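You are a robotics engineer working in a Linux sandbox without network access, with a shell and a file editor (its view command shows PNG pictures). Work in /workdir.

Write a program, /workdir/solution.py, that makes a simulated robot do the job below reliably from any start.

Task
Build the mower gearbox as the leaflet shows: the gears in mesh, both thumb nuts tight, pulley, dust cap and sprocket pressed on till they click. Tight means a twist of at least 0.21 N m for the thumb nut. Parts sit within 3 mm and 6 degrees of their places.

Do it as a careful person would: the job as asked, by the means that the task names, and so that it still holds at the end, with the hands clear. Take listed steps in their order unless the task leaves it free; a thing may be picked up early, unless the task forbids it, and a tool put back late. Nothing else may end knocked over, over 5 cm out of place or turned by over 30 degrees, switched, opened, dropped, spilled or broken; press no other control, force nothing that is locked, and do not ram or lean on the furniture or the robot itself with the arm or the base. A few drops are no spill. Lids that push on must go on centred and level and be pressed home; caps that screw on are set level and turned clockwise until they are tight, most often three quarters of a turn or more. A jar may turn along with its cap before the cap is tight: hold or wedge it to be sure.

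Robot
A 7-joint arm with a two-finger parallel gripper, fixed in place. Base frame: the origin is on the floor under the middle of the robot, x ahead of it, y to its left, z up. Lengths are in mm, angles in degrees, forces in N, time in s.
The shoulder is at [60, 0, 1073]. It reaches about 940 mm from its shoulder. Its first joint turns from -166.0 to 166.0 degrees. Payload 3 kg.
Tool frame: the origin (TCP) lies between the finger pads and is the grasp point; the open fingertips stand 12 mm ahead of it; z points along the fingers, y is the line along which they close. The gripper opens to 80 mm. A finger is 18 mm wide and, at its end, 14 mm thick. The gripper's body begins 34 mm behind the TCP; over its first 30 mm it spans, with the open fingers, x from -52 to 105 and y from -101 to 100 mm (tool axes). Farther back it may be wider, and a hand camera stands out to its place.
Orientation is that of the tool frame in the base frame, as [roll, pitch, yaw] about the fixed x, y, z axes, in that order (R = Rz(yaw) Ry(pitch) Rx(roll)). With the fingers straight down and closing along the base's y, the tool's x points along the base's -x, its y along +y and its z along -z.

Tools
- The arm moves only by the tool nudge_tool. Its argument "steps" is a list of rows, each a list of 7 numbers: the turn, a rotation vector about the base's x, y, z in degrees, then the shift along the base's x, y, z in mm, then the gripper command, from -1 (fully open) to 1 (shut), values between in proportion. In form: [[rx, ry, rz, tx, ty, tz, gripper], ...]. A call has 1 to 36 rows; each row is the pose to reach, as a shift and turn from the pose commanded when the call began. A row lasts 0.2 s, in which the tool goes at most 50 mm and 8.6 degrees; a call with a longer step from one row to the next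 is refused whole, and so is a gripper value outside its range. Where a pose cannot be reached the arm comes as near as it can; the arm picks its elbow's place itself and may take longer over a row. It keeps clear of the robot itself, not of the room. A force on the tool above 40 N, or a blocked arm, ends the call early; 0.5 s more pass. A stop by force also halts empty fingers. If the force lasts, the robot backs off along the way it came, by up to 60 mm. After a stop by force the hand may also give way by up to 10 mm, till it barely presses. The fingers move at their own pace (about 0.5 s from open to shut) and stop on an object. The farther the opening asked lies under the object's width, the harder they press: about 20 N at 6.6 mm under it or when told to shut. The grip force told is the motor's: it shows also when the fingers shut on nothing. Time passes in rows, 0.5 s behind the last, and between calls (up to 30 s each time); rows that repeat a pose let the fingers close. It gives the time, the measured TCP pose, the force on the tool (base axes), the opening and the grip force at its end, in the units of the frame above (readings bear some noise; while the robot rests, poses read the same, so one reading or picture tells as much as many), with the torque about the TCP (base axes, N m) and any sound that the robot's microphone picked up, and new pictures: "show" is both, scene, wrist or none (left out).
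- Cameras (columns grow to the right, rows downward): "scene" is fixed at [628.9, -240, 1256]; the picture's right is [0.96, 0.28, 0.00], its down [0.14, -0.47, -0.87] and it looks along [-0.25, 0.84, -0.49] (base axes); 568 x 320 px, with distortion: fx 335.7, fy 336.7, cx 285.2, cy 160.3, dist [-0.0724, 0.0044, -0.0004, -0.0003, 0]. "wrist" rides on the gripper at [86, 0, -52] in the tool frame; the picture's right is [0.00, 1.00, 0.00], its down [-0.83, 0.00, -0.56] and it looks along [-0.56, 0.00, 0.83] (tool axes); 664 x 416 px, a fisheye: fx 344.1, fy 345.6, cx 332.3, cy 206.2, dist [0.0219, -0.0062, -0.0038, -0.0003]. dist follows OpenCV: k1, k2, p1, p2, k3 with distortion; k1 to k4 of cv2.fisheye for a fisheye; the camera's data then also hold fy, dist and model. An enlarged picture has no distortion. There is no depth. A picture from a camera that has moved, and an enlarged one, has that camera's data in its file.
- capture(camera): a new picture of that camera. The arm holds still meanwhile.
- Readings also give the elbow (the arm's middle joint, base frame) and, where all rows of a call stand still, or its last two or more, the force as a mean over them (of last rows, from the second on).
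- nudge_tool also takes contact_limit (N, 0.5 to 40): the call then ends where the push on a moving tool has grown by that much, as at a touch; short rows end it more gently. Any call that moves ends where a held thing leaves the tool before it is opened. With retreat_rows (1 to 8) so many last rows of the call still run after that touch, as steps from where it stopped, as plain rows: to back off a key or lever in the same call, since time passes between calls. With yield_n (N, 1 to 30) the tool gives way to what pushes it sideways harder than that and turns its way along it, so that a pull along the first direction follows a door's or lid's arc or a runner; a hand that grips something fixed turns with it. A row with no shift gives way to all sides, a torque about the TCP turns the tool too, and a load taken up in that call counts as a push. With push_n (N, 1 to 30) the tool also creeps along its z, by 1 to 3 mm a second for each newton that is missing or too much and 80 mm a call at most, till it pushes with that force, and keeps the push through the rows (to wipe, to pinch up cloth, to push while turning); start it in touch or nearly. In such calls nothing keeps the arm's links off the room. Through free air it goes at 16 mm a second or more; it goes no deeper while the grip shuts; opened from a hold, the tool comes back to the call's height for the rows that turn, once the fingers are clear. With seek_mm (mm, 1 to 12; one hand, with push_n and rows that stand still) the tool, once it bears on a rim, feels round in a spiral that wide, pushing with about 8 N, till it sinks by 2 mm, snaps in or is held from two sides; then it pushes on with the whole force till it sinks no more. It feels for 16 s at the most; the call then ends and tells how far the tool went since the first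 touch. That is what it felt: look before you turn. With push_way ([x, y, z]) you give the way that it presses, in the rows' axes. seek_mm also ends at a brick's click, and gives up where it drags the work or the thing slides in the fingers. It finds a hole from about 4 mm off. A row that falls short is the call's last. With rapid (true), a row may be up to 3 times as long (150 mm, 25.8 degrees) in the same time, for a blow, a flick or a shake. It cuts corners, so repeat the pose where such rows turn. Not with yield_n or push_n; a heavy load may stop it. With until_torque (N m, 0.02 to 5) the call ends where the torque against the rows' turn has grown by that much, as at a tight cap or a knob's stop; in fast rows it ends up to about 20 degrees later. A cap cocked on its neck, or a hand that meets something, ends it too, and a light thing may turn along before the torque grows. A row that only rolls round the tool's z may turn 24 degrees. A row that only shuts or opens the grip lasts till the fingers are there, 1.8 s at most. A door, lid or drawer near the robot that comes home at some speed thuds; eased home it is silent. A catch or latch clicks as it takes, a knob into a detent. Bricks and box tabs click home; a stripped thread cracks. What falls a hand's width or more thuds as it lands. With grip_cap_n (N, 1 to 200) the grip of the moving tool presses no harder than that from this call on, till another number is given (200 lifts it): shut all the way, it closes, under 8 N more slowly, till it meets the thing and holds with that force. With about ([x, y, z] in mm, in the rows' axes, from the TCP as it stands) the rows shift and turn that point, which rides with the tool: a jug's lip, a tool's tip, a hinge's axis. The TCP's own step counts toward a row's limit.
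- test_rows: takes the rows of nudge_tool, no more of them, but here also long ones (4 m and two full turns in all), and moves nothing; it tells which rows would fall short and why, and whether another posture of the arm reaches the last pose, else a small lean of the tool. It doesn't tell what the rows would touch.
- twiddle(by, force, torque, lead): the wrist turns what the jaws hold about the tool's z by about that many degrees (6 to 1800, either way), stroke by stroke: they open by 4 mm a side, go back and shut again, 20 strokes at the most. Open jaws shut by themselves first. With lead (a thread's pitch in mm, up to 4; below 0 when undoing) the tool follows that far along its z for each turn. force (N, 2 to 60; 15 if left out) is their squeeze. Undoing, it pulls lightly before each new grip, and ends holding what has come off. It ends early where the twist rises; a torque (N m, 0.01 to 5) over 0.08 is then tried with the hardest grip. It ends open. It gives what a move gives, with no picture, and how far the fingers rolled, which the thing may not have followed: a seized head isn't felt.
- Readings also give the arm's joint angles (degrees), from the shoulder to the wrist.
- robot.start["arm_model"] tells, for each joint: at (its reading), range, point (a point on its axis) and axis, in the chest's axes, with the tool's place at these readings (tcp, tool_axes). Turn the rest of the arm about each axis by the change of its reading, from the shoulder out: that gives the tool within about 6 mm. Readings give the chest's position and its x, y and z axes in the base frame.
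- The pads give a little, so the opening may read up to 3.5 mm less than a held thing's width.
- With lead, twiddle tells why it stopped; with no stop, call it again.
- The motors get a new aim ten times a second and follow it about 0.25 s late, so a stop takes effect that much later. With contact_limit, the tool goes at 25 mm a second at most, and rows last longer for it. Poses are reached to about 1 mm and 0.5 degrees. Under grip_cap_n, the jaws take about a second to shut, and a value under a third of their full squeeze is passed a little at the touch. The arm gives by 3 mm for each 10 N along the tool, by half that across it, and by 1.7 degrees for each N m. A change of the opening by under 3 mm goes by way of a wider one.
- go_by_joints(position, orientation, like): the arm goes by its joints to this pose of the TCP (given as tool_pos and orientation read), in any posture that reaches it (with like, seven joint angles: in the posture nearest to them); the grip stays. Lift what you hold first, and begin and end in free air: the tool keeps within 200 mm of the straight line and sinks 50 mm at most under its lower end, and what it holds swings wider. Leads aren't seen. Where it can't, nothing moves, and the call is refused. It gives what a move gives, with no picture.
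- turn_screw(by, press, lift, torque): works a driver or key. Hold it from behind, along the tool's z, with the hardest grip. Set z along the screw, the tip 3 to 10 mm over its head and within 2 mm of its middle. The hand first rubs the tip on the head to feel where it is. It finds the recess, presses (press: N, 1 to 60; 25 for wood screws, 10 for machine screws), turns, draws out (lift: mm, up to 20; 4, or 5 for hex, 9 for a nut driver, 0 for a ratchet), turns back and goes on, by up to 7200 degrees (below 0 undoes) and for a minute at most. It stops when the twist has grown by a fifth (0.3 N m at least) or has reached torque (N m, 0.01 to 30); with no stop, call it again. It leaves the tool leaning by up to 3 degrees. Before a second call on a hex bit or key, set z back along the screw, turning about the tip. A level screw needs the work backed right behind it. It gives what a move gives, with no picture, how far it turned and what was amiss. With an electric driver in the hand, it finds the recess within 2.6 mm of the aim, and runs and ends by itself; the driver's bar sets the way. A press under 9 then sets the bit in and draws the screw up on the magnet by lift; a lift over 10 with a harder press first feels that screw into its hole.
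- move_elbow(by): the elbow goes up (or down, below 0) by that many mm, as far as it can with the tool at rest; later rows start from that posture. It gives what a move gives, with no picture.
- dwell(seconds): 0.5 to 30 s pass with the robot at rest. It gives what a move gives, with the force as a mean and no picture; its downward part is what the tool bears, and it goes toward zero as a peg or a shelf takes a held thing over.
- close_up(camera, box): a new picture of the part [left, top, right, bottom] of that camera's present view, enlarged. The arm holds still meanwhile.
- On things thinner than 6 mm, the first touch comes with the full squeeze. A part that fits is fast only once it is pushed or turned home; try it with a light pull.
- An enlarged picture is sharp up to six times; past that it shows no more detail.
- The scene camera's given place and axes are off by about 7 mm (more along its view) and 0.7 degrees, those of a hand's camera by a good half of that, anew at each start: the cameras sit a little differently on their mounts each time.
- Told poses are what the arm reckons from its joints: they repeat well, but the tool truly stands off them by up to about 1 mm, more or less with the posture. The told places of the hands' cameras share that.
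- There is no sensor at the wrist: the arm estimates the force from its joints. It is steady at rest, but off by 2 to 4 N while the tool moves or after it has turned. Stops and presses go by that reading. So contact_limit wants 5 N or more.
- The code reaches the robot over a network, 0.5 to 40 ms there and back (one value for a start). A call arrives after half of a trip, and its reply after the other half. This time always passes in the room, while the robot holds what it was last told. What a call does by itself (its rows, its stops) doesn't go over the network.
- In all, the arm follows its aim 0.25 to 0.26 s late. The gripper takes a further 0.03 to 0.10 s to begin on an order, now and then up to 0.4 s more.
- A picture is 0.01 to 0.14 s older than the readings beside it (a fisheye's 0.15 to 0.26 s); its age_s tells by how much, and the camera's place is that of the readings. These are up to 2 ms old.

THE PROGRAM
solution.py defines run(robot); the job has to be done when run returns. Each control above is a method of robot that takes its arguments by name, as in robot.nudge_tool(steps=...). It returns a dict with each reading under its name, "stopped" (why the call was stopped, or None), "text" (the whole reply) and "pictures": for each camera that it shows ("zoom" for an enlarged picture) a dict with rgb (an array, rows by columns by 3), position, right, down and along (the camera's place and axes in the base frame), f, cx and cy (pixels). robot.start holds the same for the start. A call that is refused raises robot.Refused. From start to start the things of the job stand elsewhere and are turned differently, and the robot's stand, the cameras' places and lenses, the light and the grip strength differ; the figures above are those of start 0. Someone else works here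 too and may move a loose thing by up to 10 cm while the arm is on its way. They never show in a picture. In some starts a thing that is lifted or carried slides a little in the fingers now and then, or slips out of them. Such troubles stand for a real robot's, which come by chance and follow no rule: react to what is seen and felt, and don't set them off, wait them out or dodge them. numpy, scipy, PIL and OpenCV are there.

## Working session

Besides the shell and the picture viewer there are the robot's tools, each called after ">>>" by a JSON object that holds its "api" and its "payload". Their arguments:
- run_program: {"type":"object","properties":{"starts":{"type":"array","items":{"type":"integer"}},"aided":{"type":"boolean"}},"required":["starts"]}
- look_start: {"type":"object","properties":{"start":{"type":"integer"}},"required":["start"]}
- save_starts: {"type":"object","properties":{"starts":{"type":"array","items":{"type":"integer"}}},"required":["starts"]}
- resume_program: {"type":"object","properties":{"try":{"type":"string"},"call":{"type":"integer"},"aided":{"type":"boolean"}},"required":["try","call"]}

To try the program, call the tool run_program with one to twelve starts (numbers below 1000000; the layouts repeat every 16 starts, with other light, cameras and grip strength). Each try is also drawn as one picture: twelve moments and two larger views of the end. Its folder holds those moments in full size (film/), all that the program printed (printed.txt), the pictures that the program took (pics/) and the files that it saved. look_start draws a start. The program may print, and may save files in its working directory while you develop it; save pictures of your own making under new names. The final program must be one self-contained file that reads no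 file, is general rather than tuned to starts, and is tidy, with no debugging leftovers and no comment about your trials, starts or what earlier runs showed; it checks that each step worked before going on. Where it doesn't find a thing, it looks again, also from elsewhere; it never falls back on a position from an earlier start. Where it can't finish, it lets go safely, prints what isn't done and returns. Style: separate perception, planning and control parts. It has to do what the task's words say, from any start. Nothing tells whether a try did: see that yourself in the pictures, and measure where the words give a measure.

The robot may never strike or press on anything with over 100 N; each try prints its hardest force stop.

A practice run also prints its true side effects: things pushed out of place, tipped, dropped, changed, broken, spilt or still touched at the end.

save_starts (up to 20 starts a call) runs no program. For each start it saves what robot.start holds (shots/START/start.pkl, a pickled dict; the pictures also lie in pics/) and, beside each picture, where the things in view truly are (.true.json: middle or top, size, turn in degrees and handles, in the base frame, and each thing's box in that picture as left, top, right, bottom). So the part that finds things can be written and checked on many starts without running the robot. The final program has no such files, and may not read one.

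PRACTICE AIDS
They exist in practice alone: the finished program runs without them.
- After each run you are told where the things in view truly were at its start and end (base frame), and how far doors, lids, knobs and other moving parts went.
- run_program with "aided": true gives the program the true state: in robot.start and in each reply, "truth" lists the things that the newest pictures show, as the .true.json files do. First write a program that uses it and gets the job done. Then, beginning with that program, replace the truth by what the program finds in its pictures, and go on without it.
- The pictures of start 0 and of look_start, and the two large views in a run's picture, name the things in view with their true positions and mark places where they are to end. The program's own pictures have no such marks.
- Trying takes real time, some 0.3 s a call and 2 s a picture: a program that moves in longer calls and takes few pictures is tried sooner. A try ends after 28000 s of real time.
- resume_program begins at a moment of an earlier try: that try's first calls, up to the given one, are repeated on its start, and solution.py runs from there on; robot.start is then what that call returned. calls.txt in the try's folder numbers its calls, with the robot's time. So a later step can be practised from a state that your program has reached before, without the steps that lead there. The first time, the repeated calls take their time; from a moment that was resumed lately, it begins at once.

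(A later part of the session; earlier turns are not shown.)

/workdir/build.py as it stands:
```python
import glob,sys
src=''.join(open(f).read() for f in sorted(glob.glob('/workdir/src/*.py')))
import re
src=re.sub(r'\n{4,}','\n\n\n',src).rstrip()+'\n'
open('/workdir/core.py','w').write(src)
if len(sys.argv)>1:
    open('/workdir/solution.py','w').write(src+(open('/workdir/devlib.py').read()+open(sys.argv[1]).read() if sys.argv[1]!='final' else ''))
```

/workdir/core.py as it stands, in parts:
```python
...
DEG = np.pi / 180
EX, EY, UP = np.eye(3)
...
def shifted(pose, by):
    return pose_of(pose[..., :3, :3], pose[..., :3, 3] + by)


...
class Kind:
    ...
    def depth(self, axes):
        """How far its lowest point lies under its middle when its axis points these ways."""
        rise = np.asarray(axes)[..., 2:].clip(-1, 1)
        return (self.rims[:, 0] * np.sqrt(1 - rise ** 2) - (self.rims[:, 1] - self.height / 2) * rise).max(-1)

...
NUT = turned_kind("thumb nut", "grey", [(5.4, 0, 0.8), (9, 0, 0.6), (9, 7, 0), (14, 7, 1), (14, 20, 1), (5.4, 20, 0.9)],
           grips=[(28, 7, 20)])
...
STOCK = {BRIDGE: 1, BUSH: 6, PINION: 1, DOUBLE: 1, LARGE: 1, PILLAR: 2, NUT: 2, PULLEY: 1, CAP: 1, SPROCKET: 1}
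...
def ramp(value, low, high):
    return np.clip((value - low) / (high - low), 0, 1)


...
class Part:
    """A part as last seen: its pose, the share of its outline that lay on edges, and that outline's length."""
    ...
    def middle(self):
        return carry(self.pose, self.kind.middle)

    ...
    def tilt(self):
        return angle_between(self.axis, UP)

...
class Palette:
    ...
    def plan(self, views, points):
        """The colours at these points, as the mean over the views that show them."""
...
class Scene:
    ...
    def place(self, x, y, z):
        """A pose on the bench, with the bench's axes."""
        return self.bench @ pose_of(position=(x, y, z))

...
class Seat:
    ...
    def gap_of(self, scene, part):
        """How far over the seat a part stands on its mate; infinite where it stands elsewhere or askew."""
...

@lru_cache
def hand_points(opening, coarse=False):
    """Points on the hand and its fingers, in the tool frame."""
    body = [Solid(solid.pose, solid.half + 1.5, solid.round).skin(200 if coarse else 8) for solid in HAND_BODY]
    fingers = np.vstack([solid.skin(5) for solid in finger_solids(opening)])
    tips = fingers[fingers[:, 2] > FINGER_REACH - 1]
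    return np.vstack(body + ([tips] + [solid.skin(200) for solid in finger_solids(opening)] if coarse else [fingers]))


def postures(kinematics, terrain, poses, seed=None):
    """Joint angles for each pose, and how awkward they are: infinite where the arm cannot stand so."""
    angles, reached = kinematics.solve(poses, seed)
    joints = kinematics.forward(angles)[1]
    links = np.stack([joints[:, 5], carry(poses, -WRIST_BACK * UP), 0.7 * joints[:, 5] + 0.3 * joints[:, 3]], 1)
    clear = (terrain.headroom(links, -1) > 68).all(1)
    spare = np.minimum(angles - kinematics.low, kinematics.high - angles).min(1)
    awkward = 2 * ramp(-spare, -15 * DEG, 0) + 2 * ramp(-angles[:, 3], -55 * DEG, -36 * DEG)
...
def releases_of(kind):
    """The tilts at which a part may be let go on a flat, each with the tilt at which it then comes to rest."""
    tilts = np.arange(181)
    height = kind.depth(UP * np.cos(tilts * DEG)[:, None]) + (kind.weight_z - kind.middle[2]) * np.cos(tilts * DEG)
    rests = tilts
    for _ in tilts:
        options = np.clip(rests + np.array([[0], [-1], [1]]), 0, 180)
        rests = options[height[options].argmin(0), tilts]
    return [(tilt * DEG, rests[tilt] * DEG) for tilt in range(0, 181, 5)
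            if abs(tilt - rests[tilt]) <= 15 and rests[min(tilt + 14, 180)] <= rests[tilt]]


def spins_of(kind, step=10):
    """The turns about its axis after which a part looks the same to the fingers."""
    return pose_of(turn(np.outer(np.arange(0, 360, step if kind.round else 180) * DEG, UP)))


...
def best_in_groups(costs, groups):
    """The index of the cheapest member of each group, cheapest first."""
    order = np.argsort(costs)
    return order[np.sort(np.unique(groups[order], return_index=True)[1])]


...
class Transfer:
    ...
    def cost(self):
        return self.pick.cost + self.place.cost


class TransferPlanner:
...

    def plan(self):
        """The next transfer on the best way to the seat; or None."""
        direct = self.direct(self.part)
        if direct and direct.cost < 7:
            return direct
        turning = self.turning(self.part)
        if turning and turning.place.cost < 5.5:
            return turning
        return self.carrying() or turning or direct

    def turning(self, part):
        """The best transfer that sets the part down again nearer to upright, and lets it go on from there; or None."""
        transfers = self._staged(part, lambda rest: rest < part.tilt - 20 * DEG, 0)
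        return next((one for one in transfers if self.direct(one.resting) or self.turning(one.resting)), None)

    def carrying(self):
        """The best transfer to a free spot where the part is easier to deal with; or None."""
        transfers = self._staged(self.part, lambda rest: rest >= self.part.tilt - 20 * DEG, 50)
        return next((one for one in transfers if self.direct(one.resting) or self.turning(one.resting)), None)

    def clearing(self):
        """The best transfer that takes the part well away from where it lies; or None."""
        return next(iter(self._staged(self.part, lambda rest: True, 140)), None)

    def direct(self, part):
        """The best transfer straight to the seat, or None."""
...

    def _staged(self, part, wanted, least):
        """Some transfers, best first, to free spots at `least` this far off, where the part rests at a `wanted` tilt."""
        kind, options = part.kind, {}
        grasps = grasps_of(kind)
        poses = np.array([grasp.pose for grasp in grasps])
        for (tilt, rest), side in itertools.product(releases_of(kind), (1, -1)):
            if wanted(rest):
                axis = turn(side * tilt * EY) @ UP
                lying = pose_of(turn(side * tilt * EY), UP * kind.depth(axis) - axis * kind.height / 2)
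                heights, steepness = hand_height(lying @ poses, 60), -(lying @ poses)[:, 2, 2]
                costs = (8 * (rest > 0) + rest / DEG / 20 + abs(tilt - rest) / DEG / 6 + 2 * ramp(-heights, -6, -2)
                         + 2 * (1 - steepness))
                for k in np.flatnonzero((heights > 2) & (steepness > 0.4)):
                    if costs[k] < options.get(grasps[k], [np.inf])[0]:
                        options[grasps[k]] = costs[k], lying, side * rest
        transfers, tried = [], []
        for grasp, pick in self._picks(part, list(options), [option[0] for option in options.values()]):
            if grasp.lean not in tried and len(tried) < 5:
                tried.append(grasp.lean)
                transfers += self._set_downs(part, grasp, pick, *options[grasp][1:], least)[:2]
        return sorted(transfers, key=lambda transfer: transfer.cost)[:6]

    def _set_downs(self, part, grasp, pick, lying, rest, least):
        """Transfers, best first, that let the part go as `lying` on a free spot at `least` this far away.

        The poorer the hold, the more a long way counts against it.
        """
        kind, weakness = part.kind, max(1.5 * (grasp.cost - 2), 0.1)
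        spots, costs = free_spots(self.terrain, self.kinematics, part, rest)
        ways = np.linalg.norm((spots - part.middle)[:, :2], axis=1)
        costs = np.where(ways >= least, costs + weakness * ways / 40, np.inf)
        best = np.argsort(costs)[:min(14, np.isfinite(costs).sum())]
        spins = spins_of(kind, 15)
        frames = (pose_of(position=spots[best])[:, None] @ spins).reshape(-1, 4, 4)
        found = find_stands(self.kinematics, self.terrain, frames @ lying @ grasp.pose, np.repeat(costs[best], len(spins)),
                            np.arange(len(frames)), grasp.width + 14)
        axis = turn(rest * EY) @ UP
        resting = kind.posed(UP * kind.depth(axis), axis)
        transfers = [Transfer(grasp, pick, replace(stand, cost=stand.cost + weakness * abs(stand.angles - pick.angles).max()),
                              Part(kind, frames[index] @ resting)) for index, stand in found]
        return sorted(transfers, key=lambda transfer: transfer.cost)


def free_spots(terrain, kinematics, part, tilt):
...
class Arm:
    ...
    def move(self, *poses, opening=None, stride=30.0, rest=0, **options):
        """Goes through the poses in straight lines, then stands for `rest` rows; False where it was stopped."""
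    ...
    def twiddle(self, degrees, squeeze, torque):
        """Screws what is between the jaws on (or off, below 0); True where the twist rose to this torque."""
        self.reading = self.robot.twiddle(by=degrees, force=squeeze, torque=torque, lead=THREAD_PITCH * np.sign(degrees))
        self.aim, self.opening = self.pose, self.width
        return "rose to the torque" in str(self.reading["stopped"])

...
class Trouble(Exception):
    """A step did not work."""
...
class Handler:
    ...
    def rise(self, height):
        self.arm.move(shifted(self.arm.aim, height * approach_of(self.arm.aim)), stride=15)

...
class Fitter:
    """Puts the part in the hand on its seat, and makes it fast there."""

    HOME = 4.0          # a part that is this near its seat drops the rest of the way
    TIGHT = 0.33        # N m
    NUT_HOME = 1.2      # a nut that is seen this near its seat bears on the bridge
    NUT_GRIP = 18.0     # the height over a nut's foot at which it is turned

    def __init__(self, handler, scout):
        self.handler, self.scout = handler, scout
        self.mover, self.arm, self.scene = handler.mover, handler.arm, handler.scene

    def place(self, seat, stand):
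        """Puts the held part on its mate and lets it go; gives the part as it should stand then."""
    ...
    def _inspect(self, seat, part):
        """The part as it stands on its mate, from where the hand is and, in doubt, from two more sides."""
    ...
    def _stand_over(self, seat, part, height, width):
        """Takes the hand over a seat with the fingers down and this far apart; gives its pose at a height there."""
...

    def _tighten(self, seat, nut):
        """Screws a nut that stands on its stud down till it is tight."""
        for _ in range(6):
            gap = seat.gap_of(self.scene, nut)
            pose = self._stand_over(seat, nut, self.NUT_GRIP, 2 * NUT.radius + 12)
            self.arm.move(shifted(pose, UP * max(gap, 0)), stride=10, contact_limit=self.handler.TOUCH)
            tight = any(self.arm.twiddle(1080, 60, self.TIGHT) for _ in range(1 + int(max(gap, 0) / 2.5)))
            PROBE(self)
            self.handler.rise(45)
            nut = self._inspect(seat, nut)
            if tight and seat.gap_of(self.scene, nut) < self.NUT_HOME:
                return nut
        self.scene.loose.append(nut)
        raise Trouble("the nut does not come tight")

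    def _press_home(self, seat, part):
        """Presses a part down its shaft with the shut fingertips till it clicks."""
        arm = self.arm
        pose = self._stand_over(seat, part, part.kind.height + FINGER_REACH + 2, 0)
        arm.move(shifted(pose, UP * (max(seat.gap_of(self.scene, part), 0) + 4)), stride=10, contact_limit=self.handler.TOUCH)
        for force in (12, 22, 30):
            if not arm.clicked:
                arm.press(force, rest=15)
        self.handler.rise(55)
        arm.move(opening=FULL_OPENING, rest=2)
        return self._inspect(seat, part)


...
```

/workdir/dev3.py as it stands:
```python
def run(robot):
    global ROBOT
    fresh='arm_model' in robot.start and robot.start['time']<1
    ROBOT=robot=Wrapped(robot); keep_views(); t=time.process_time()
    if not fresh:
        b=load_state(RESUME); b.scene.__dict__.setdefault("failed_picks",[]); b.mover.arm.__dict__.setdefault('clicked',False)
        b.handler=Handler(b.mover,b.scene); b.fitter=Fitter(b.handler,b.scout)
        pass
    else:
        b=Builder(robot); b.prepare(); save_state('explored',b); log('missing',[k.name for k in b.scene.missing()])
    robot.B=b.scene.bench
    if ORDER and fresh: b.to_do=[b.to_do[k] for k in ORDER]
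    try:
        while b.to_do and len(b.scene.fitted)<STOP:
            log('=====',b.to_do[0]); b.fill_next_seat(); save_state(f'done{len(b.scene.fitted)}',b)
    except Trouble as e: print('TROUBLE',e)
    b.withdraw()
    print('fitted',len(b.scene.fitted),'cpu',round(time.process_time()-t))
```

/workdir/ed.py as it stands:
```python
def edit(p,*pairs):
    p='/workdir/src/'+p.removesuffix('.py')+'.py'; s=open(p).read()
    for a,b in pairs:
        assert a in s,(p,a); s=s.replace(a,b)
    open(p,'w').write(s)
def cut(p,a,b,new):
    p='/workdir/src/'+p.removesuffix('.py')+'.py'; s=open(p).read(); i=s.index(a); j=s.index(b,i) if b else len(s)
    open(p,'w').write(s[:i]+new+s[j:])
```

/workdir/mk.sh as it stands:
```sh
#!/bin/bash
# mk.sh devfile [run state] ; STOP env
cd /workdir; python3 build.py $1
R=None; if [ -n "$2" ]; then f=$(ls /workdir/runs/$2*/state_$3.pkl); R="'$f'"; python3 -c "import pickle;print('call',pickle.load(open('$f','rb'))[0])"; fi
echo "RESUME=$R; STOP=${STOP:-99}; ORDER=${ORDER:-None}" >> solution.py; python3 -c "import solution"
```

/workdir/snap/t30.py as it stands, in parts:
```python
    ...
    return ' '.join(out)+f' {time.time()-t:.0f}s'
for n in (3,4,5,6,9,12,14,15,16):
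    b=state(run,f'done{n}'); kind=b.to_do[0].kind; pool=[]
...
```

```bash
cd /workdir && cat > /tmp/e1.py <<'EOF'
from ed import *
cut('e5_fitter','    def _tighten(self, seat, nut):','    def _press_home','''    def _tighten(self, seat, nut):
        """Screws a nut down till it is seen home, and once more from there with the hardest grip.

        The last round ends at a twist well over the one required: that asked for, or that at which the pads slip.
        """
        for _ in range(7):
            gap = max(seat.gap_of(self.scene, nut), 0)
            pose = self._stand_over(seat, nut, self.NUT_GRIP, 2 * NUT.radius + 12)
            self.arm.move(shifted(pose, UP * gap), stride=10, contact_limit=self.handler.TOUCH)
            for _ in range(1 + int(gap / 2.5)):
                if self.arm.twiddle(720 if gap < self.NUT_HOME else 1080, 60, self.TIGHT):
                    break
            self.handler.rise(45)
            nut = self._inspect(seat, nut)
            if max(gap, seat.gap_of(self.scene, nut)) < self.NUT_HOME:
                return nut
        self.scene.loose.append(nut)
        raise Trouble("the nut does not come tight")

''')
edit('e5_fitter',('TIGHT = 0.33        # N m','TIGHT = 0.36        # N m'))
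edit('d3_grasps',
('''            if abs(tilt - rests[tilt]) <= 15 and rests[min(tilt + 14, 180)] <= rests[tilt]]''',
 '''            if abs(tilt - rests[tilt]) <= (15 if rests[tilt] else 70) and rests[min(tilt + 14, 180)] <= rests[tilt]]'''),
('''                costs = (8 * (rest > 0) + rest / DEG / 20 + abs(tilt - rest) / DEG / 6 + 2 * ramp(-heights, -6, -2)
                         + 2 * (1 - steepness))''',
 '''                fall = abs(tilt - rest) / DEG
                costs = (8 * (rest > 0) + rest / DEG / 20 + fall / 6 + 20 * (fall > 16) + 2 * ramp(-heights, -6, -2)
                         + 2 * (1 - steepness))'''),
('lambda rest: rest >= self.part.tilt - 20 * DEG, 50)','lambda rest: rest >= self.part.tilt - 20 * DEG, 50, 6)'),
('''    def _staged(self, part, wanted, least):
        """Some transfers, best first, to free spots at `least` this far off, where the part rests at a `wanted` tilt."""''',
'''    def _staged(self, part, wanted, least, headings=2):
        """Transfers, best first, to free spots at `least` this far off, where the part rests at a `wanted` tilt.

        Each hold is offered with up to so many `headings` of the part as it comes to lie.
        """'''),
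('least)[:2]\n        return sorted(transfers, key=lambda transfer: transfer.cost)[:6]','least)[:headings]\n        return sorted(transfers, key=lambda transfer: transfer.cost)[:3 * headings]'),
('''        """Transfers, best first, that let the part go as `lying` on a free spot at `least` this far away.
''','''        """Transfers, one for each heading and best first, that let the part go as `lying` at `least` this far away.
'''),
('''                              Part(kind, frames[index] @ resting)) for index, stand in found]
        return sorted(transfers, key=lambda transfer: transfer.cost)
''','''                              Part(kind, frames[index] @ resting)) for index, stand in found]
        sectors = np.array([index % len(spins) // 4 for index, _ in found])
        return [transfers[k] for k in best_in_groups(np.array([transfer.cost for transfer in transfers]), sectors)]
'''))
EOF
python3 /tmp/e1.py && python3 build.py && cp core.py off.py snap/ && sed -e 's/for n in (3,4,5,6,9,12,14,15,16)/for n in eval(sys.argv[4])/' snap/t30.py > snap/t32.py && cd snap && export OMP_NUM_THREADS=1 OPENBLAS_NUM_THREADS=1 && (timeout 560 python3 t32.py 021_start98 1 8 '(3,)' > ../v/t32a.txt 2>&1 &) ; timeout 560 python3 t32.py 021_start98 2 3 '(16,6,9)' > ../v/t32b.txt 2>&1; cat ../v/t32a.txt ../v/t32b.txt
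```

```text
pinion  101 [262. -86.] 559 L100g1.7 t101 L100g1.7 t101 L100g1.7 t101 L100g1.7 t101 L100g1.7 t101 L100g1.7 t101 LOOP 105s
pinion  101 [-237. -139.] 614 NONE 9s
pinion  101 [-176.  -58.] 649 L-100g1.7 t101 L-100g1.7 t101 L-100g1.7 t101 L-100g1.7 t101 L-95g1.7 t101 L-100g1.7 t101 LOOP 95s
pinion  101 [-178. -176.] 549 L-100g1.7 t101 L-100g1.7 t101 L-100g1.7 t101 L-100g1.7 t101 L-95g1.7 t101 L-100g1.7 t101 LOOP 86s
sprocke 90 [-191. -126.] 598 L-30g2.1 t0 L0g1.2 19s
sprocke 90 [-326.  -16.] 766 L60g1.9 t0 L0g1.2 16s
sprocke 90 [107. 118.] 748 L65g1.8 t0 L0g1.2 15s
sprocke 180 [279.   0.] 646 NONE 15s
sprocke 180 [263. -53.] 590 NONE 16s
sprocke 180 [213. -86.] 548 NONE 13s
pillar 90 [-263. -169.] 606 L65g1.8 t0 L0g0.7 23s
pillar 90 [-310. -228.] 597 NONE 8s
pillar 90 [-320.  -71.] 719 L65g1.9 t0 L0g0.7 18s
bush 68 [200. -25.] 607 L45g2.0 t0 L0g2.7 10s
bush 68 [151. -32.] 597 NONE 1s
bush 68 [-390. -127.] 725 L60g1.9 t0 L0g2.7 11s
bush 90 [386. -72.] 612 L95g2.6 t68 L-20g2.2 t0 L0g2.7 21s
bush 90 [  19. -233.] 412 L65g2.4 t0 L0g2.7 7s
bush 90 [  91. -131.] 500 L-40g2.2 t0 L0g2.7 7s
bush 180 [ 369. -213.] 478 L-180g1.7 t180 L-125g2.6 t90 L-40g1.7 t0 L0g2.7 55s
bush 180 [323.  81.] 735 L-125g2.6 t90 L-80g1.5 t68 L-25g1.8 t0 L0g2.7 45s
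bush 180 [-358.  121.] 896 NONE 4s
```

```bash
cd /workdir && pkill -f t32.py; cat > /tmp/e2.py <<'EOF'
from ed import *
cut('d3_grasps','@lru_cache\ndef releases_of','def spins_of','''@lru_cache
def releases_of(kind):
    """The tilts at which a part may be let go on a flat, each with the tilt at which it comes to rest and a cost."""
    tilts = np.arange(181)
    height = kind.depth(UP * np.cos(tilts * DEG)[:, None]) + (kind.weight_z - kind.middle[2]) * np.cos(tilts * DEG)
    rests = tilts
    for _ in tilts:
        options = np.clip(rests + np.array([[0], [-1], [1]]), 0, 180)
        rests = options[height[options].argmin(0), tilts]
    topples, wobbles = (rests[np.minimum(tilts + margin, 180)] > rests for margin in (6, 14))
    costs = 8 * (rests > 0) + rests / 20 + abs(tilts - rests) / 6 + 20 * wobbles
    return [(tilt * DEG, rests[tilt] * DEG, costs[tilt]) for tilt in tilts[::5]
            if abs(tilt - rests[tilt]) <= 15 and not topples[tilt]]


''')
edit('d3_grasps',
('''                fall = abs(tilt - rest) / DEG
                costs = (8 * (rest > 0) + rest / DEG / 20 + fall / 6 + 20 * (fall > 16) + 2 * ramp(-heights, -6, -2)
                         + 2 * (1 - steepness))''','''                costs = cost + 2 * ramp(-heights, -6, -2) + 2 * (1 - steepness)'''),
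('for (tilt, rest), side in itertools','for (tilt, rest, cost), side in itertools'))
cut('d3_grasps','    def plan(self):','    def clearing','''    def plan(self):
        """The next transfer on the best way to the seat, first to a free spot where that makes it easier; or None."""
        transfer, hardship = self.onward(self.part)
        if hardship > 0:
            for carrying in self._staged(self.part, lambda rest: rest >= self.part.tilt - 20 * DEG, 50, 6):
                if self.onward(carrying.resting)[1] < max(hardship - 2.5, 0.01):
                    return carrying
        return transfer

    def onward(self, part):
        """The best transfer that seats the part or turns it up, or None; and how much harder than usual it is."""
        direct = self.direct(part)
        if direct and direct.cost < 7:
            return direct, 0
        turning = self.turning(part)
        if turning:
            return turning, turning.place.cost - 5.5
        return direct, direct.cost - 7 if direct else np.inf

    def turning(self, part):
        """The best transfer that sets the part down again nearer to upright, and lets it go on from there; or None."""
        transfers = self._staged(part, lambda rest: rest < part.tilt - 20 * DEG, 0)
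        return next((one for one in transfers if self.direct(one.resting) or self.turning(one.resting)), None)

''')
EOF
python3 /tmp/e2.py && python3 build.py && cp core.py off.py snap/ && cd snap && export OMP_NUM_THREADS=1 OPENBLAS_NUM_THREADS=1 && python3 -c "
from off import *
for k in STOCK:
  if k.round: print(k.name,[(round(a/DEG),round(r/DEG),int(c)) for a,r,c in releases_of(k)])
" && (timeout 400 python3 t32.py 021_start98 1 8 '(3,)' > ../v/t32a.txt 2>&1 &) ; cd /workdir/snap; timeout 400 python3 t32.py 021_start98 2 3 '(16,4,5)' > ../v/t32b.txt 2>&1; cat ../v/t32a.txt ../v/t32b.txt
```

```text
bush [(0, 0, 0), (5, 0, 0), (10, 0, 1), (15, 0, 2), (55, 68, 13), (60, 68, 12), (65, 68, 11), (70, 68, 11), (75, 68, 32), (80, 68, 33), (90, 90, 12), (95, 90, 13), (100, 90, 14), (105, 90, 15), (165, 180, 19), (170, 180, 18), (175, 180, 17), (180, 180, 17)]
pinion shaft [(0, 0, 20), (5, 0, 20), (90, 101, 14), (95, 101, 14), (100, 101, 13), (105, 101, 13), (110, 101, 14), (115, 101, 15), (175, 180, 17), (180, 180, 17)]
double gear shaft [(0, 0, 20), (5, 0, 20), (20, 33, 11), (25, 33, 10), (30, 33, 10), (35, 33, 9), (40, 33, 10), (45, 33, 11), (75, 90, 15), (80, 90, 34), (85, 90, 33), (105, 116, 15), (110, 116, 14), (115, 116, 13), (120, 116, 14), (125, 116, 15), (130, 116, 16), (175, 180, 17), (180, 180, 17)]
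large gear shaft [(0, 0, 20), (35, 50, 13), (40, 50, 12), (45, 50, 11), (50, 50, 10), (55, 50, 11), (60, 50, 12), (65, 50, 33), (80, 90, 14), (85, 90, 13), (90, 90, 32), (110, 123, 16), (115, 123, 15), (120, 123, 14), (125, 123, 14), (130, 123, 15), (135, 123, 16), (175, 180, 17), (180, 180, 17)]
pillar [(0, 0, 0), (5, 0, 0), (10, 0, 1), (15, 0, 22), (75, 90, 15), (80, 90, 14), (85, 90, 13), (90, 90, 12), (95, 90, 13), (100, 90, 14), (105, 90, 15), (165, 180, 19), (170, 180, 18), (175, 180, 17), (180, 180, 17)]
thumb nut [(0, 0, 0), (5, 0, 0), (10, 0, 1), (15, 0, 2), (40, 54, 13), (45, 54, 12), (50, 54, 11), (55, 54, 10), (60, 54, 31), (65, 54, 32), (75, 90, 15), (80, 90, 14), (85, 90, 13), (90, 90, 12), (95, 90, 13), (100, 90, 14), (105, 90, 15), (165, 180, 19), (170, 180, 18), (175, 180, 17), (180, 180, 17)]
pulley [(0, 0, 0), (5, 0, 0), (10, 0, 1), (15, 0, 2), (75, 90, 15), (80, 90, 14), (85, 90, 13), (90, 90, 12), (95, 90, 33), (100, 90, 34), (165, 180, 19), (170, 180, 18), (175, 180, 17), (180, 180, 17)]
dust cap [(0, 0, 0), (5, 0, 0), (10, 0, 1), (15, 0, 2), (75, 90, 15), (80, 90, 14), (85, 90, 13), (90, 90, 12), (95, 90, 13), (100, 90, 14), (105, 90, 15), (165, 180, 19), (170, 180, 18), (175, 180, 17), (180, 180, 17)]
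sprocket [(0, 0, 0), (5, 0, 0), (10, 0, 1), (15, 0, 2), (85, 90, 13), (90, 90, 32), (165, 180, 19), (170, 180, 18), (175, 180, 17), (180, 180, 17)]
pinion  101 [262. -86.] 559 L70g2.4 t0 L0g1.2 23s
pinion  101 [-237. -139.] 614 NONE 7s
pinion  101 [-176.  -58.] 649 L-100g1.7 t101 L-55g1.9 t0 L0g1.2 41s
pinion  101 [-178. -176.] 549 L-100g1.7 t101 L-55g1.9 t0 L0g1.2 47s
pinion  101 [221. -11.] 624 L-55g1.9 t0 L0g1.2 24s
pinion  101 [ 230. -165.] 474 L70g2.4 t0 L0g1.2 24s
pinion  101 [176.  70.] 700 L-65g2.8 t0 L0g1.2 21s
pinion  101 [316. -81.] 578 L70g2.4 t0 L0g1.2 21s
sprocke 90 [-191. -126.] 598 L-30g2.1 t0 L0g1.2 11s
sprocke 90 [-326.  -16.] 766 L60g1.9 t0 L0g1.2 9s
sprocke 90 [107. 118.] 748 L65g1.8 t0 L0g1.2 7s
sprocke 180 [279.   0.] 646 L150g2.7 t90 L-45g1.6 t0 L0g1.2 18s
sprocke 180 [263. -53.] 590 L150g2.7 t90 L-45g1.6 t0 L0g1.2 19s
sprocke 180 [213. -86.] 548 L150g2.7 t90 L60g1.8 t0 L0g1.2 18s
double  33 [200. -25.] 607 L0g1.2 14s
double  33 [-390. -127.] 725 L0g1.2 9s
double  33 [386. -72.] 612 L0g1.2 9s
double  90 [  19. -233.] 412 L-60g1.3 t33 L0g1.2 23s
double  90 [ 369. -213.] 478 L-55g1.3 t33 L0g1.2 26s
double  90 [-252.  -68.] 680 L60g1.3 t33 L10g1.3 26s
double  116 [-91. -72.] 600 L-85g1.8 t33 L0g1.2 22s
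double  116 [259. -35.] 607 L-85g1.6 t33 L0g1.2 23s
double  116 [-397.   96.] 898 L-85g2.0 t33 L0g1.2 22s
large g 50 [-236. -141.] 612 L0g1.0 12s
large g 50 [142. -55.] 574 L0g1.0 7s
large g 50 [ 370. -230.] 465 L0g1.0 7s
large g 90 [ 172. -148.] 482 L-30g1.1 6s
large g 90 [-173.  -57.] 648 L80g1.1 t50 L25g1.1 20s
large g 90 [-205.  -64.] 658 L-65g1.1 t50 L0g1.0 21s
large g 123 [239. -11.] 628 L-85g1.1 t50 L25g1.1 20s
large g 123 [ 187. -138.] 494 L-75g1.1 t50 L0g1.0 22s
large g 123 [-277.  -77.] 687 L95g1.8 t50 L25g1.1 25s
```

```bash
cd /workdir
./mk.sh dev3.py && grep -c PROBE solution.py; tail -2 solution.py
```

```text
2
    print('fitted',len(b.scene.fitted),'cpu',round(time.process_time()-t))
RESUME=None; STOP=99; ORDER=None
```

>>> {"api": "run_program", "payload": {"starts": [105,107,110,111,101,102,122,115], "aided": true}}

```text
start 105: the program ran to its end; ended at 1817 s after 762 calls; force stops 4, the hardest at 49 N; side effects: none; picture: runs/023_start105/film.png
truly, at the start (base frame, mm): flanged bush middle [51.0, 754.0, 763.0], turned -105.0 degrees; flanged bush middle [121.0, 433.0, 749.0], turned -111.0 degrees; flanged bush middle [552.0, 458.0, 763.0], turned -26.0 degrees; flanged bush middle [448.0, 412.0, 763.0], turned 37.0 degrees; flanged bush middle [604.0, 436.0, 751.0], turned 142.0 degrees; flanged bush middle [369.0, 184.0, 749.0], turned -74.0 degrees; pinion shaft middle [282.0, 756.0, 782.0], turned -97.0 degrees; double gear shaft middle [78.0, 833.0, 779.0], turned -116.0 degrees; large gear shaft middle [76.0, 525.0, 796.0], turned -144.0 degrees; pillar middle [293.0, 248.0, 760.0], turned -85.0 degrees; pillar middle [466.0, 533.0, 774.0], turned 148.0 degrees; bridge plate middle [233.0, 431.0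, 771.0], turned -45.0 degrees; thumb nut middle [356.0, 668.0, 764.0], turned -34.0 degrees; thumb nut middle [426.0, 571.0, 764.0], turned 87.0 degrees; belt pulley middle [645.0, 376.0, 764.0], turned 4.0 degrees; dust cap middle [556.0, 286.0, 764.0], turned 125.0 degrees
truly, at the end (base frame, mm): flanged bush middle [308.0, 568.0, 775.0], turned 150.0 degrees; flanged bush middle [308.0, 568.0, 825.0], turned -81.0 degrees; flanged bush middle [373.0, 505.0, 775.0], turned 179.0 degrees; flanged bush middle [341.0, 537.0, 825.0], turned 167.0 degrees; flanged bush middle [373.0, 505.0, 825.0], turned -22.0 degrees; pinion shaft middle [308.0, 568.0, 810.0], turned -97.0 degrees; double gear shaft middle [341.0, 537.0, 810.0], turned 74.0 degrees; large gear shaft middle [373.0, 505.0, 810.0], turned -134.0 degrees; pillar middle [412.0, 466.0, 796.0], turned -32.0 degrees; pillar middle [270.0, 608.0, 796.0], turned 68.0 degrees; bridge plate middle [341.0, 537.0, 821.0], turned -45.0 degrees; thumb nut middle [411.0, 466.0, 836.0], turned 12.0 degrees; thumb nut middle [270.0, 608.0, 836.0], turned 66.0 degrees; belt pulley middle [308.0, 568.0, 846.0], turned 74.0 degrees; dust cap middle [341.0, 537.0, 846.0], turned -158.0 degrees; drive sprocket middle [373.0, 505.0, 846.0], turned -99.0 degrees
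fitted 17 cpu 385

start 107: the program ran to its end; ended at 1561 s after 591 calls; force stops 0; side effects: none; picture: runs/023_start107/film.png
truly, at the start (base frame, mm): flanged bush middle [416.0, 631.0, 749.0], turned -9.0 degrees; flanged bush middle [650.0, 345.0, 763.0], turned 152.0 degrees; flanged bush middle [322.0, 222.0, 749.0], turned -42.0 degrees; flanged bush middle [735.0, 84.0, 763.0], turned 4.0 degrees; flanged bush middle [267.0, 294.0, 749.0], turned 30.0 degrees; flanged bush middle [664.0, 278.0, 763.0], turned -94.0 degrees; pinion shaft middle [537.0, 533.0, 782.0], turned 52.0 degrees; double gear shaft middle [235.0, 367.0, 796.0], turned -67.0 degrees; large gear shaft middle [279.0, 470.0, 796.0], turned -45.0 degrees; pillar middle [800.0, 250.0, 760.0], turned -150.0 degrees; pillar middle [576.0, 477.0, 760.0], turned 27.0 degrees; bridge plate middle [410.0, 255.0, 771.0], turned -45.0 degrees; thumb nut middle [593.0, 417.0, 764.0], turned 0.0 degrees; thumb nut middle [641.0, 9.0, 764.0], turned 173.0 degrees; belt pulley middle [740.0, 226.0, 764.0], turned -159.0 degrees; dust cap middle [517.0, 76.0, 764.0], turned 179.0 degrees
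truly, at the end (base frame, mm): flanged bush middle [484.0, 393.0, 825.0], turned -49.0 degrees; flanged bush middle [547.0, 328.0, 775.0], turned 164.0 degrees; flanged bush middle [547.0, 329.0, 825.0], turned -81.0 degrees; flanged bush middle [516.0, 361.0, 825.0], turned -19.0 degrees; pinion shaft middle [484.0, 393.0, 810.0], turned 47.0 degrees; double gear shaft middle [516.0, 361.0, 810.0], turned -137.0 degrees; large gear shaft middle [547.0, 328.0, 810.0], turned -120.0 degrees; pillar middle [587.0, 290.0, 796.0], turned 174.0 degrees; pillar middle [445.0, 431.0, 796.0], turned 25.0 degrees; bridge plate middle [516.0, 361.0, 821.0], turned -45.0 degrees; thumb nut middle [586.0, 290.0, 836.0], turned -55.0 degrees; thumb nut middle [445.0, 432.0, 836.0], turned -2.0 degrees; belt pulley middle [484.0, 393.0, 846.0], turned 176.0 degrees; dust cap middle [516.0, 361.0, 846.0], turned 154.0 degrees; drive sprocket middle [547.0, 328.0, 846.0], turned -65.0 degrees; gearbox base middle [516.0, 361.0, 794.0], turned -45.0 degrees
fitted 17 cpu 235

start 110: the program ran to its end; ended at 1522 s after 633 calls; force stops 0; side effects: none; picture: runs/023_start110/film.png
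truly, at the start (base frame, mm): flanged bush middle [132.0, 805.0, 763.0], turned 87.0 degrees; flanged bush middle [450.0, 600.0, 763.0], turned -39.0 degrees; flanged bush middle [387.0, 339.0, 763.0], turned -22.0 degrees; flanged bush middle [155.0, 472.0, 749.0], turned -121.0 degrees; flanged bush middle [235.0, 426.0, 763.0], turned -165.0 degrees; flanged bush middle [445.0, 415.0, 763.0], turned -180.0 degrees; pinion shaft middle [123.0, 518.0, 782.0], turned 175.0 degrees; double gear shaft middle [364.0, 723.0, 796.0], turned -147.0 degrees; large gear shaft middle [138.0, 682.0, 796.0], turned -45.0 degrees; pillar middle [454.0, 697.0, 760.0], turned -73.0 degrees; pillar middle [464.0, 177.0, 760.0], turned 88.0 degrees; bridge plate middle [269.0, 467.0, 771.0], turned -45.0 degrees; thumb nut middle [402.0, 653.0, 764.0], turned 14.0 degrees; thumb nut middle [634.0, 402.0, 764.0], turned -98.0 degrees; belt pulley middle [561.0, 571.0, 755.0], turned 85.0 degrees; dust cap middle [600.0, 335.0, 764.0], turned 37.0 degrees
truly, at the end (base frame, mm): flanged bush middle [407.0, 540.0, 825.0], turned 62.0 degrees; flanged bush middle [344.0, 604.0, 775.0], turned -11.0 degrees; flanged bush middle [407.0, 540.0, 775.0], turned 42.0 degrees; flanged bush middle [375.0, 573.0, 825.0], turned -81.0 degrees; flanged bush middle [344.0, 604.0, 825.0], turned -155.0 degrees; pinion shaft middle [344.0, 605.0, 810.0], turned 159.0 degrees; double gear shaft middle [375.0, 572.0, 810.0], turned -118.0 degrees; large gear shaft middle [407.0, 540.0, 810.0], turned -24.0 degrees; pillar middle [446.0, 501.0, 796.0], turned 42.0 degrees; pillar middle [305.0, 643.0, 796.0], turned 160.0 degrees; bridge plate middle [375.0, 572.0, 821.0], turned -45.0 degrees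; thumb nut middle [446.0, 501.0, 836.0], turned -59.0 degrees; thumb nut middle [305.0, 643.0, 836.0], turned 59.0 degrees; belt pulley middle [344.0, 605.0, 846.0], turned 75.0 degrees; dust cap middle [375.0, 573.0, 846.0], turned 111.0 degrees; drive sprocket middle [407.0, 540.0, 846.0], turned -88.0 degrees
fitted 17 cpu 314

start 111: the program ran to its end; ended at 1684 s after 820 calls; force stops 0; side effects: none; picture: runs/023_start111/film.png
truly, at the start (base frame, mm): flanged bush middle [365.0, 653.0, 763.0], turned -111.0 degrees; flanged bush middle [100.0, 613.0, 763.0], turned 125.0 degrees; flanged bush middle [325.0, 343.0, 763.0], turned -92.0 degrees; flanged bush middle [12.0, 582.0, 763.0], turned 143.0 degrees; flanged bush middle [513.0, 549.0, 749.0], turned -62.0 degrees; flanged bush middle [519.0, 465.0, 763.0], turned 157.0 degrees; pinion shaft middle [214.0, 776.0, 796.0], turned -52.0 degrees; double gear shaft middle [281.0, 732.0, 796.0], turned -32.0 degrees; large gear shaft middle [67.0, 682.0, 796.0], turned -45.0 degrees; pillar middle [461.0, 529.0, 774.0], turned 84.0 degrees; pillar middle [535.0, 340.0, 774.0], turned -100.0 degrees; bridge plate middle [198.0, 467.0, 771.0], turned -45.0 degrees; thumb nut middle [565.0, 415.0, 764.0], turned 121.0 degrees; thumb nut middle [218.0, 334.0, 750.0], turned -115.0 degrees; belt pulley middle [392.0, 357.0, 764.0], turned -45.0 degrees; dust cap middle [416.0, 584.0, 764.0], turned 77.0 degrees
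truly, at the end (base frame, mm): flanged bush middle [336.0, 542.0, 825.0], turned 134.0 degrees; flanged bush middle [272.0, 606.0, 825.0], turned 133.0 degrees; flanged bush middle [336.0, 542.0, 775.0], turned -27.0 degrees; flanged bush middle [304.0, 573.0, 825.0], turned -21.0 degrees; pinion shaft middle [272.0, 606.0, 810.0], turned -62.0 degrees; double gear shaft middle [304.0, 573.0, 810.0], turned -7.0 degrees; large gear shaft middle [336.0, 542.0, 810.0], turned -34.0 degrees; pillar middle [374.0, 502.0, 796.0], turned 139.0 degrees; pillar middle [234.0, 645.0, 796.0], turned -53.0 degrees; bridge plate middle [304.0, 574.0, 821.0], turned -45.0 degrees; thumb nut middle [234.0, 644.0, 836.0], turned -82.0 degrees; thumb nut middle [374.0, 502.0, 836.0], turned 11.0 degrees; belt pulley middle [272.0, 606.0, 846.0], turned -1.0 degrees; dust cap middle [304.0, 573.0, 846.0], turned -60.0 degrees; drive sprocket middle [336.0, 542.0, 846.0], turned 143.0 degrees; gearbox base middle [304.0, 573.0, 794.0], turned -45.0 degrees
fitted 17 cpu 315

start 101: the program crashed; ended at 52 s after 29 calls; force stops 0; side effects: none; picture: runs/023_start101/film.png
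truly, at the start (base frame, mm): flanged bush middle [230.0, 603.0, 763.0], turned -39.0 degrees; flanged bush middle [282.0, 329.0, 749.0], turned -75.0 degrees; flanged bush middle [432.0, 685.0, 749.0], turned -35.0 degrees; flanged bush middle [592.0, 581.0, 749.0], turned 110.0 degrees; flanged bush middle [474.0, 591.0, 763.0], turned -120.0 degrees; flanged bush middle [616.0, 455.0, 763.0], turned 164.0 degrees; pinion shaft middle [370.0, 751.0, 782.0], turned 71.0 degrees; double gear shaft middle [163.0, 812.0, 782.0], turned 78.0 degrees; large gear shaft middle [173.0, 647.0, 796.0], turned -45.0 degrees; pillar middle [624.0, 399.0, 774.0], turned -62.0 degrees; pillar middle [527.0, 396.0, 774.0], turned 16.0 degrees; bridge plate middle [304.0, 431.0, 771.0], turned -45.0 degrees; thumb nut middle [619.0, 263.0, 764.0], turned -26.0 degrees; thumb nut middle [387.0, 279.0, 764.0], turned 140.0 degrees; belt pulley middle [710.0, 434.0, 750.0], turned 156.0 degrees; dust cap middle [667.0, 315.0, 764.0], turned -23.0 degrees
truly, at the end (base frame, mm): flanged bush middle [230.0, 603.0, 763.0], turned -39.0 degrees; flanged bush middle [282.0, 329.0, 749.0], turned -75.0 degrees; flanged bush middle [432.0, 685.0, 749.0], turned -35.0 degrees; flanged bush middle [592.0, 581.0, 749.0], turned 110.0 degrees; flanged bush middle [474.0, 591.0, 763.0], turned -120.0 degrees; flanged bush middle [616.0, 455.0, 763.0], turned 164.0 degrees; pinion shaft middle [370.0, 751.0, 782.0], turned 71.0 degrees; double gear shaft middle [163.0, 812.0, 782.0], turned 78.0 degrees; large gear shaft middle [173.0, 647.0, 796.0], turned -45.0 degrees; pillar middle [624.0, 399.0, 774.0], turned -62.0 degrees; pillar middle [527.0, 396.0, 774.0], turned 16.0 degrees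; bridge plate middle [304.0, 431.0, 771.0], turned -45.0 degrees; thumb nut middle [619.0, 263.0, 764.0], turned -26.0 degrees; thumb nut middle [387.0, 279.0, 764.0], turned 140.0 degrees; belt pulley middle [710.0, 434.0, 750.0], turned 156.0 degrees; dust cap middle [667.0, 315.0, 764.0], turned -23.0 degrees
Traceback (most recent call last):
  File "solution.py", line 2336, in run
    b=Builder(robot); b.prepare(); save_state('explored',b); log('missing',[k.name for k in b.scene.missing()])
                      ~~~~~~~~~^^
  File "solution.py", line 2154, in prepare
    self.scout.explore()
    ~~~~~~~~~~~~~~~~~~^^
  File "solution.py", line 1775, in explore
    views = self._find_base()
  File "solution.py", line 1803, in _find_base
    raise Trouble("the gearbox's base was not found")
<run_path>.Trouble: the gearbox's base was not found

start 102: the program ran to its end; ended at 1752 s after 688 calls; force stops 0; side effects: none; picture: runs/023_start102/film.png
truly, at the start (base frame, mm): flanged bush middle [341.0, 563.0, 763.0], turned -81.0 degrees; flanged bush middle [150.0, 553.0, 763.0], turned 70.0 degrees; flanged bush middle [207.0, 497.0, 763.0], turned -9.0 degrees; flanged bush middle [708.0, 349.0, 763.0], turned -18.0 degrees; flanged bush middle [542.0, 573.0, 749.0], turned -153.0 degrees; flanged bush middle [320.0, 277.0, 749.0], turned 112.0 degrees; pinion shaft middle [254.0, 458.0, 796.0], turned 86.0 degrees; double gear shaft middle [184.0, 697.0, 782.0], turned -17.0 degrees; large gear shaft middle [398.0, 722.0, 782.0], turned 23.0 degrees; pillar middle [480.0, 219.0, 774.0], turned 36.0 degrees; pillar middle [761.0, 281.0, 774.0], turned -16.0 degrees; bridge plate middle [375.0, 361.0, 771.0], turned -45.0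 degrees; thumb nut middle [556.0, 519.0, 764.0], turned -86.0 degrees; thumb nut middle [628.0, 465.0, 764.0], turned 156.0 degrees; belt pulley middle [651.0, 130.0, 764.0], turned -88.0 degrees; dust cap middle [385.0, 228.0, 750.0], turned 164.0 degrees
truly, at the end (base frame, mm): flanged bush middle [482.0, 467.0, 825.0], turned 73.0 degrees; flanged bush middle [513.0, 436.0, 825.0], turned -119.0 degrees; double gear shaft middle [482.0, 467.0, 810.0], turned 3.0 degrees; large gear shaft middle [513.0, 436.0, 810.0], turned 50.0 degrees; pillar middle [551.0, 396.0, 796.0], turned -10.0 degrees; bridge plate middle [481.0, 467.0, 821.0], turned -45.0 degrees; thumb nut middle [551.0, 396.0, 836.0], turned -130.0 degrees; thumb nut middle [411.0, 538.0, 836.0], turned -98.0 degrees; belt pulley middle [450.0, 499.0, 846.0], turned -3.0 degrees; dust cap middle [482.0, 467.0, 846.0], turned -131.0 degrees; drive sprocket middle [513.0, 436.0, 846.0], turned -164.0 degrees; gearbox base middle [481.0, 467.0, 794.0], turned -45.0 degrees; gearbox board middle [446.0, 431.0, 755.0], turned -45.0 degrees; gearbox leaflet middle [710.0, 683.0, 873.0], turned -41.0 degrees
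fitted 17 cpu 406

start 122: the program ran to its end; ended at 1692 s after 697 calls; force stops 0; side effects: none; picture: runs/023_start122/film.png
truly, at the start (base frame, mm): flanged bush middle [344.0, 277.0, 749.0], turned 22.0 degrees; flanged bush middle [326.0, 501.0, 763.0], turned -45.0 degrees; flanged bush middle [505.0, 632.0, 749.0], turned -164.0 degrees; flanged bush middle [140.0, 570.0, 763.0], turned 61.0 degrees; flanged bush middle [690.0, 223.0, 752.0], turned -147.0 degrees; flanged bush middle [581.0, 580.0, 749.0], turned 166.0 degrees; pinion shaft middle [411.0, 711.0, 782.0], turned -139.0 degrees; double gear shaft middle [152.0, 716.0, 796.0], turned 165.0 degrees; large gear shaft middle [371.0, 778.0, 772.0], turned -59.0 degrees; pillar middle [455.0, 692.0, 760.0], turned -25.0 degrees; pillar middle [730.0, 365.0, 774.0], turned -46.0 degrees; bridge plate middle [339.0, 396.0, 771.0], turned -45.0 degrees; thumb nut middle [626.0, 206.0, 764.0], turned 93.0 degrees; thumb nut middle [601.0, 154.0, 764.0], turned -171.0 degrees; belt pulley middle [615.0, 514.0, 755.0], turned -146.0 degrees; dust cap middle [535.0, 366.0, 764.0], turned -170.0 degrees
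truly, at the end (base frame, mm): flanged bush middle [414.0, 533.0, 825.0], turned 64.0 degrees; flanged bush middle [414.0, 533.0, 775.0], turned -114.0 degrees; flanged bush middle [477.0, 470.0, 775.0], turned -100.0 degrees; flanged bush middle [445.0, 502.0, 825.0], turned 133.0 degrees; flanged bush middle [477.0, 470.0, 825.0], turned -149.0 degrees; pinion shaft middle [414.0, 534.0, 810.0], turned -145.0 degrees; double gear shaft middle [445.0, 502.0, 810.0], turned -176.0 degrees; large gear shaft middle [477.0, 470.0, 810.0], turned -24.0 degrees; pillar middle [516.0, 431.0, 796.0], turned -99.0 degrees; pillar middle [375.0, 572.0, 796.0], turned 16.0 degrees; bridge plate middle [445.0, 502.0, 821.0], turned -45.0 degrees; thumb nut middle [375.0, 572.0, 836.0], turned -113.0 degrees; thumb nut middle [516.0, 431.0, 836.0], turned -31.0 degrees; belt pulley middle [414.0, 534.0, 846.0], turned -125.0 degrees; dust cap middle [445.0, 502.0, 846.0], turned -136.0 degrees; drive sprocket middle [477.0, 470.0, 846.0], turned -71.0 degrees
fitted 17 cpu 454

start 115: the program ran to its end; ended at 2733 s after 1119 calls; force stops 0; side effects: none; picture: runs/023_start115/film.png
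truly, at the start (base frame, mm): flanged bush middle [153.0, 404.0, 749.0], turned 12.0 degrees; flanged bush middle [309.0, 731.0, 752.0], turned -49.0 degrees; flanged bush middle [77.0, 544.0, 763.0], turned -95.0 degrees; flanged bush middle [199.0, 336.0, 749.0], turned -178.0 degrees; flanged bush middle [149.0, 555.0, 763.0], turned -73.0 degrees; flanged bush middle [508.0, 208.0, 763.0], turned 29.0 degrees; pinion shaft middle [93.0, 823.0, 782.0], turned 44.0 degrees; double gear shaft middle [220.0, 817.0, 782.0], turned 66.0 degrees; large gear shaft middle [102.0, 647.0, 796.0], turned -45.0 degrees; pillar middle [387.0, 681.0, 760.0], turned 123.0 degrees; pillar middle [409.0, 573.0, 774.0], turned 154.0 degrees; bridge plate middle [233.0, 431.0, 771.0], turned -45.0 degrees; thumb nut middle [356.0, 255.0, 764.0], turned -85.0 degrees; thumb nut middle [590.0, 213.0, 750.0], turned 20.0 degrees; belt pulley middle [536.0, 504.0, 759.0], turned 118.0 degrees; dust cap middle [424.0, 149.0, 750.0], turned 7.0 degrees
truly, at the end (base frame, mm): flanged bush middle [370.0, 505.0, 775.0], turned 78.0 degrees; flanged bush middle [307.0, 569.0, 825.0], turned -26.0 degrees; flanged bush middle [339.0, 536.0, 825.0], turned 73.0 degrees; flanged bush middle [370.0, 505.0, 825.0], turned 95.0 degrees; flanged bush middle [307.0, 569.0, 775.0], turned -12.0 degrees; pinion shaft middle [307.0, 569.0, 810.0], turned 18.0 degrees; double gear shaft middle [339.0, 536.0, 810.0], turned 58.0 degrees; large gear shaft middle [370.0, 505.0, 810.0], turned 158.0 degrees; pillar middle [269.0, 608.0, 796.0], turned 120.0 degrees; pillar middle [410.0, 466.0, 796.0], turned 1.0 degrees; bridge plate middle [339.0, 537.0, 821.0], turned -45.0 degrees; thumb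 nut middle [269.0, 608.0, 836.0], turned 64.0 degrees; thumb nut middle [410.0, 466.0, 836.0], turned 180.0 degrees; belt pulley middle [307.0, 569.0, 846.0], turned -165.0 degrees; dust cap middle [339.0, 536.0, 846.0], turned 92.0 degrees; drive sprocket middle [370.0, 505.0, 846.0], turned -71.0 degrees
fitted 17 cpu 927
```

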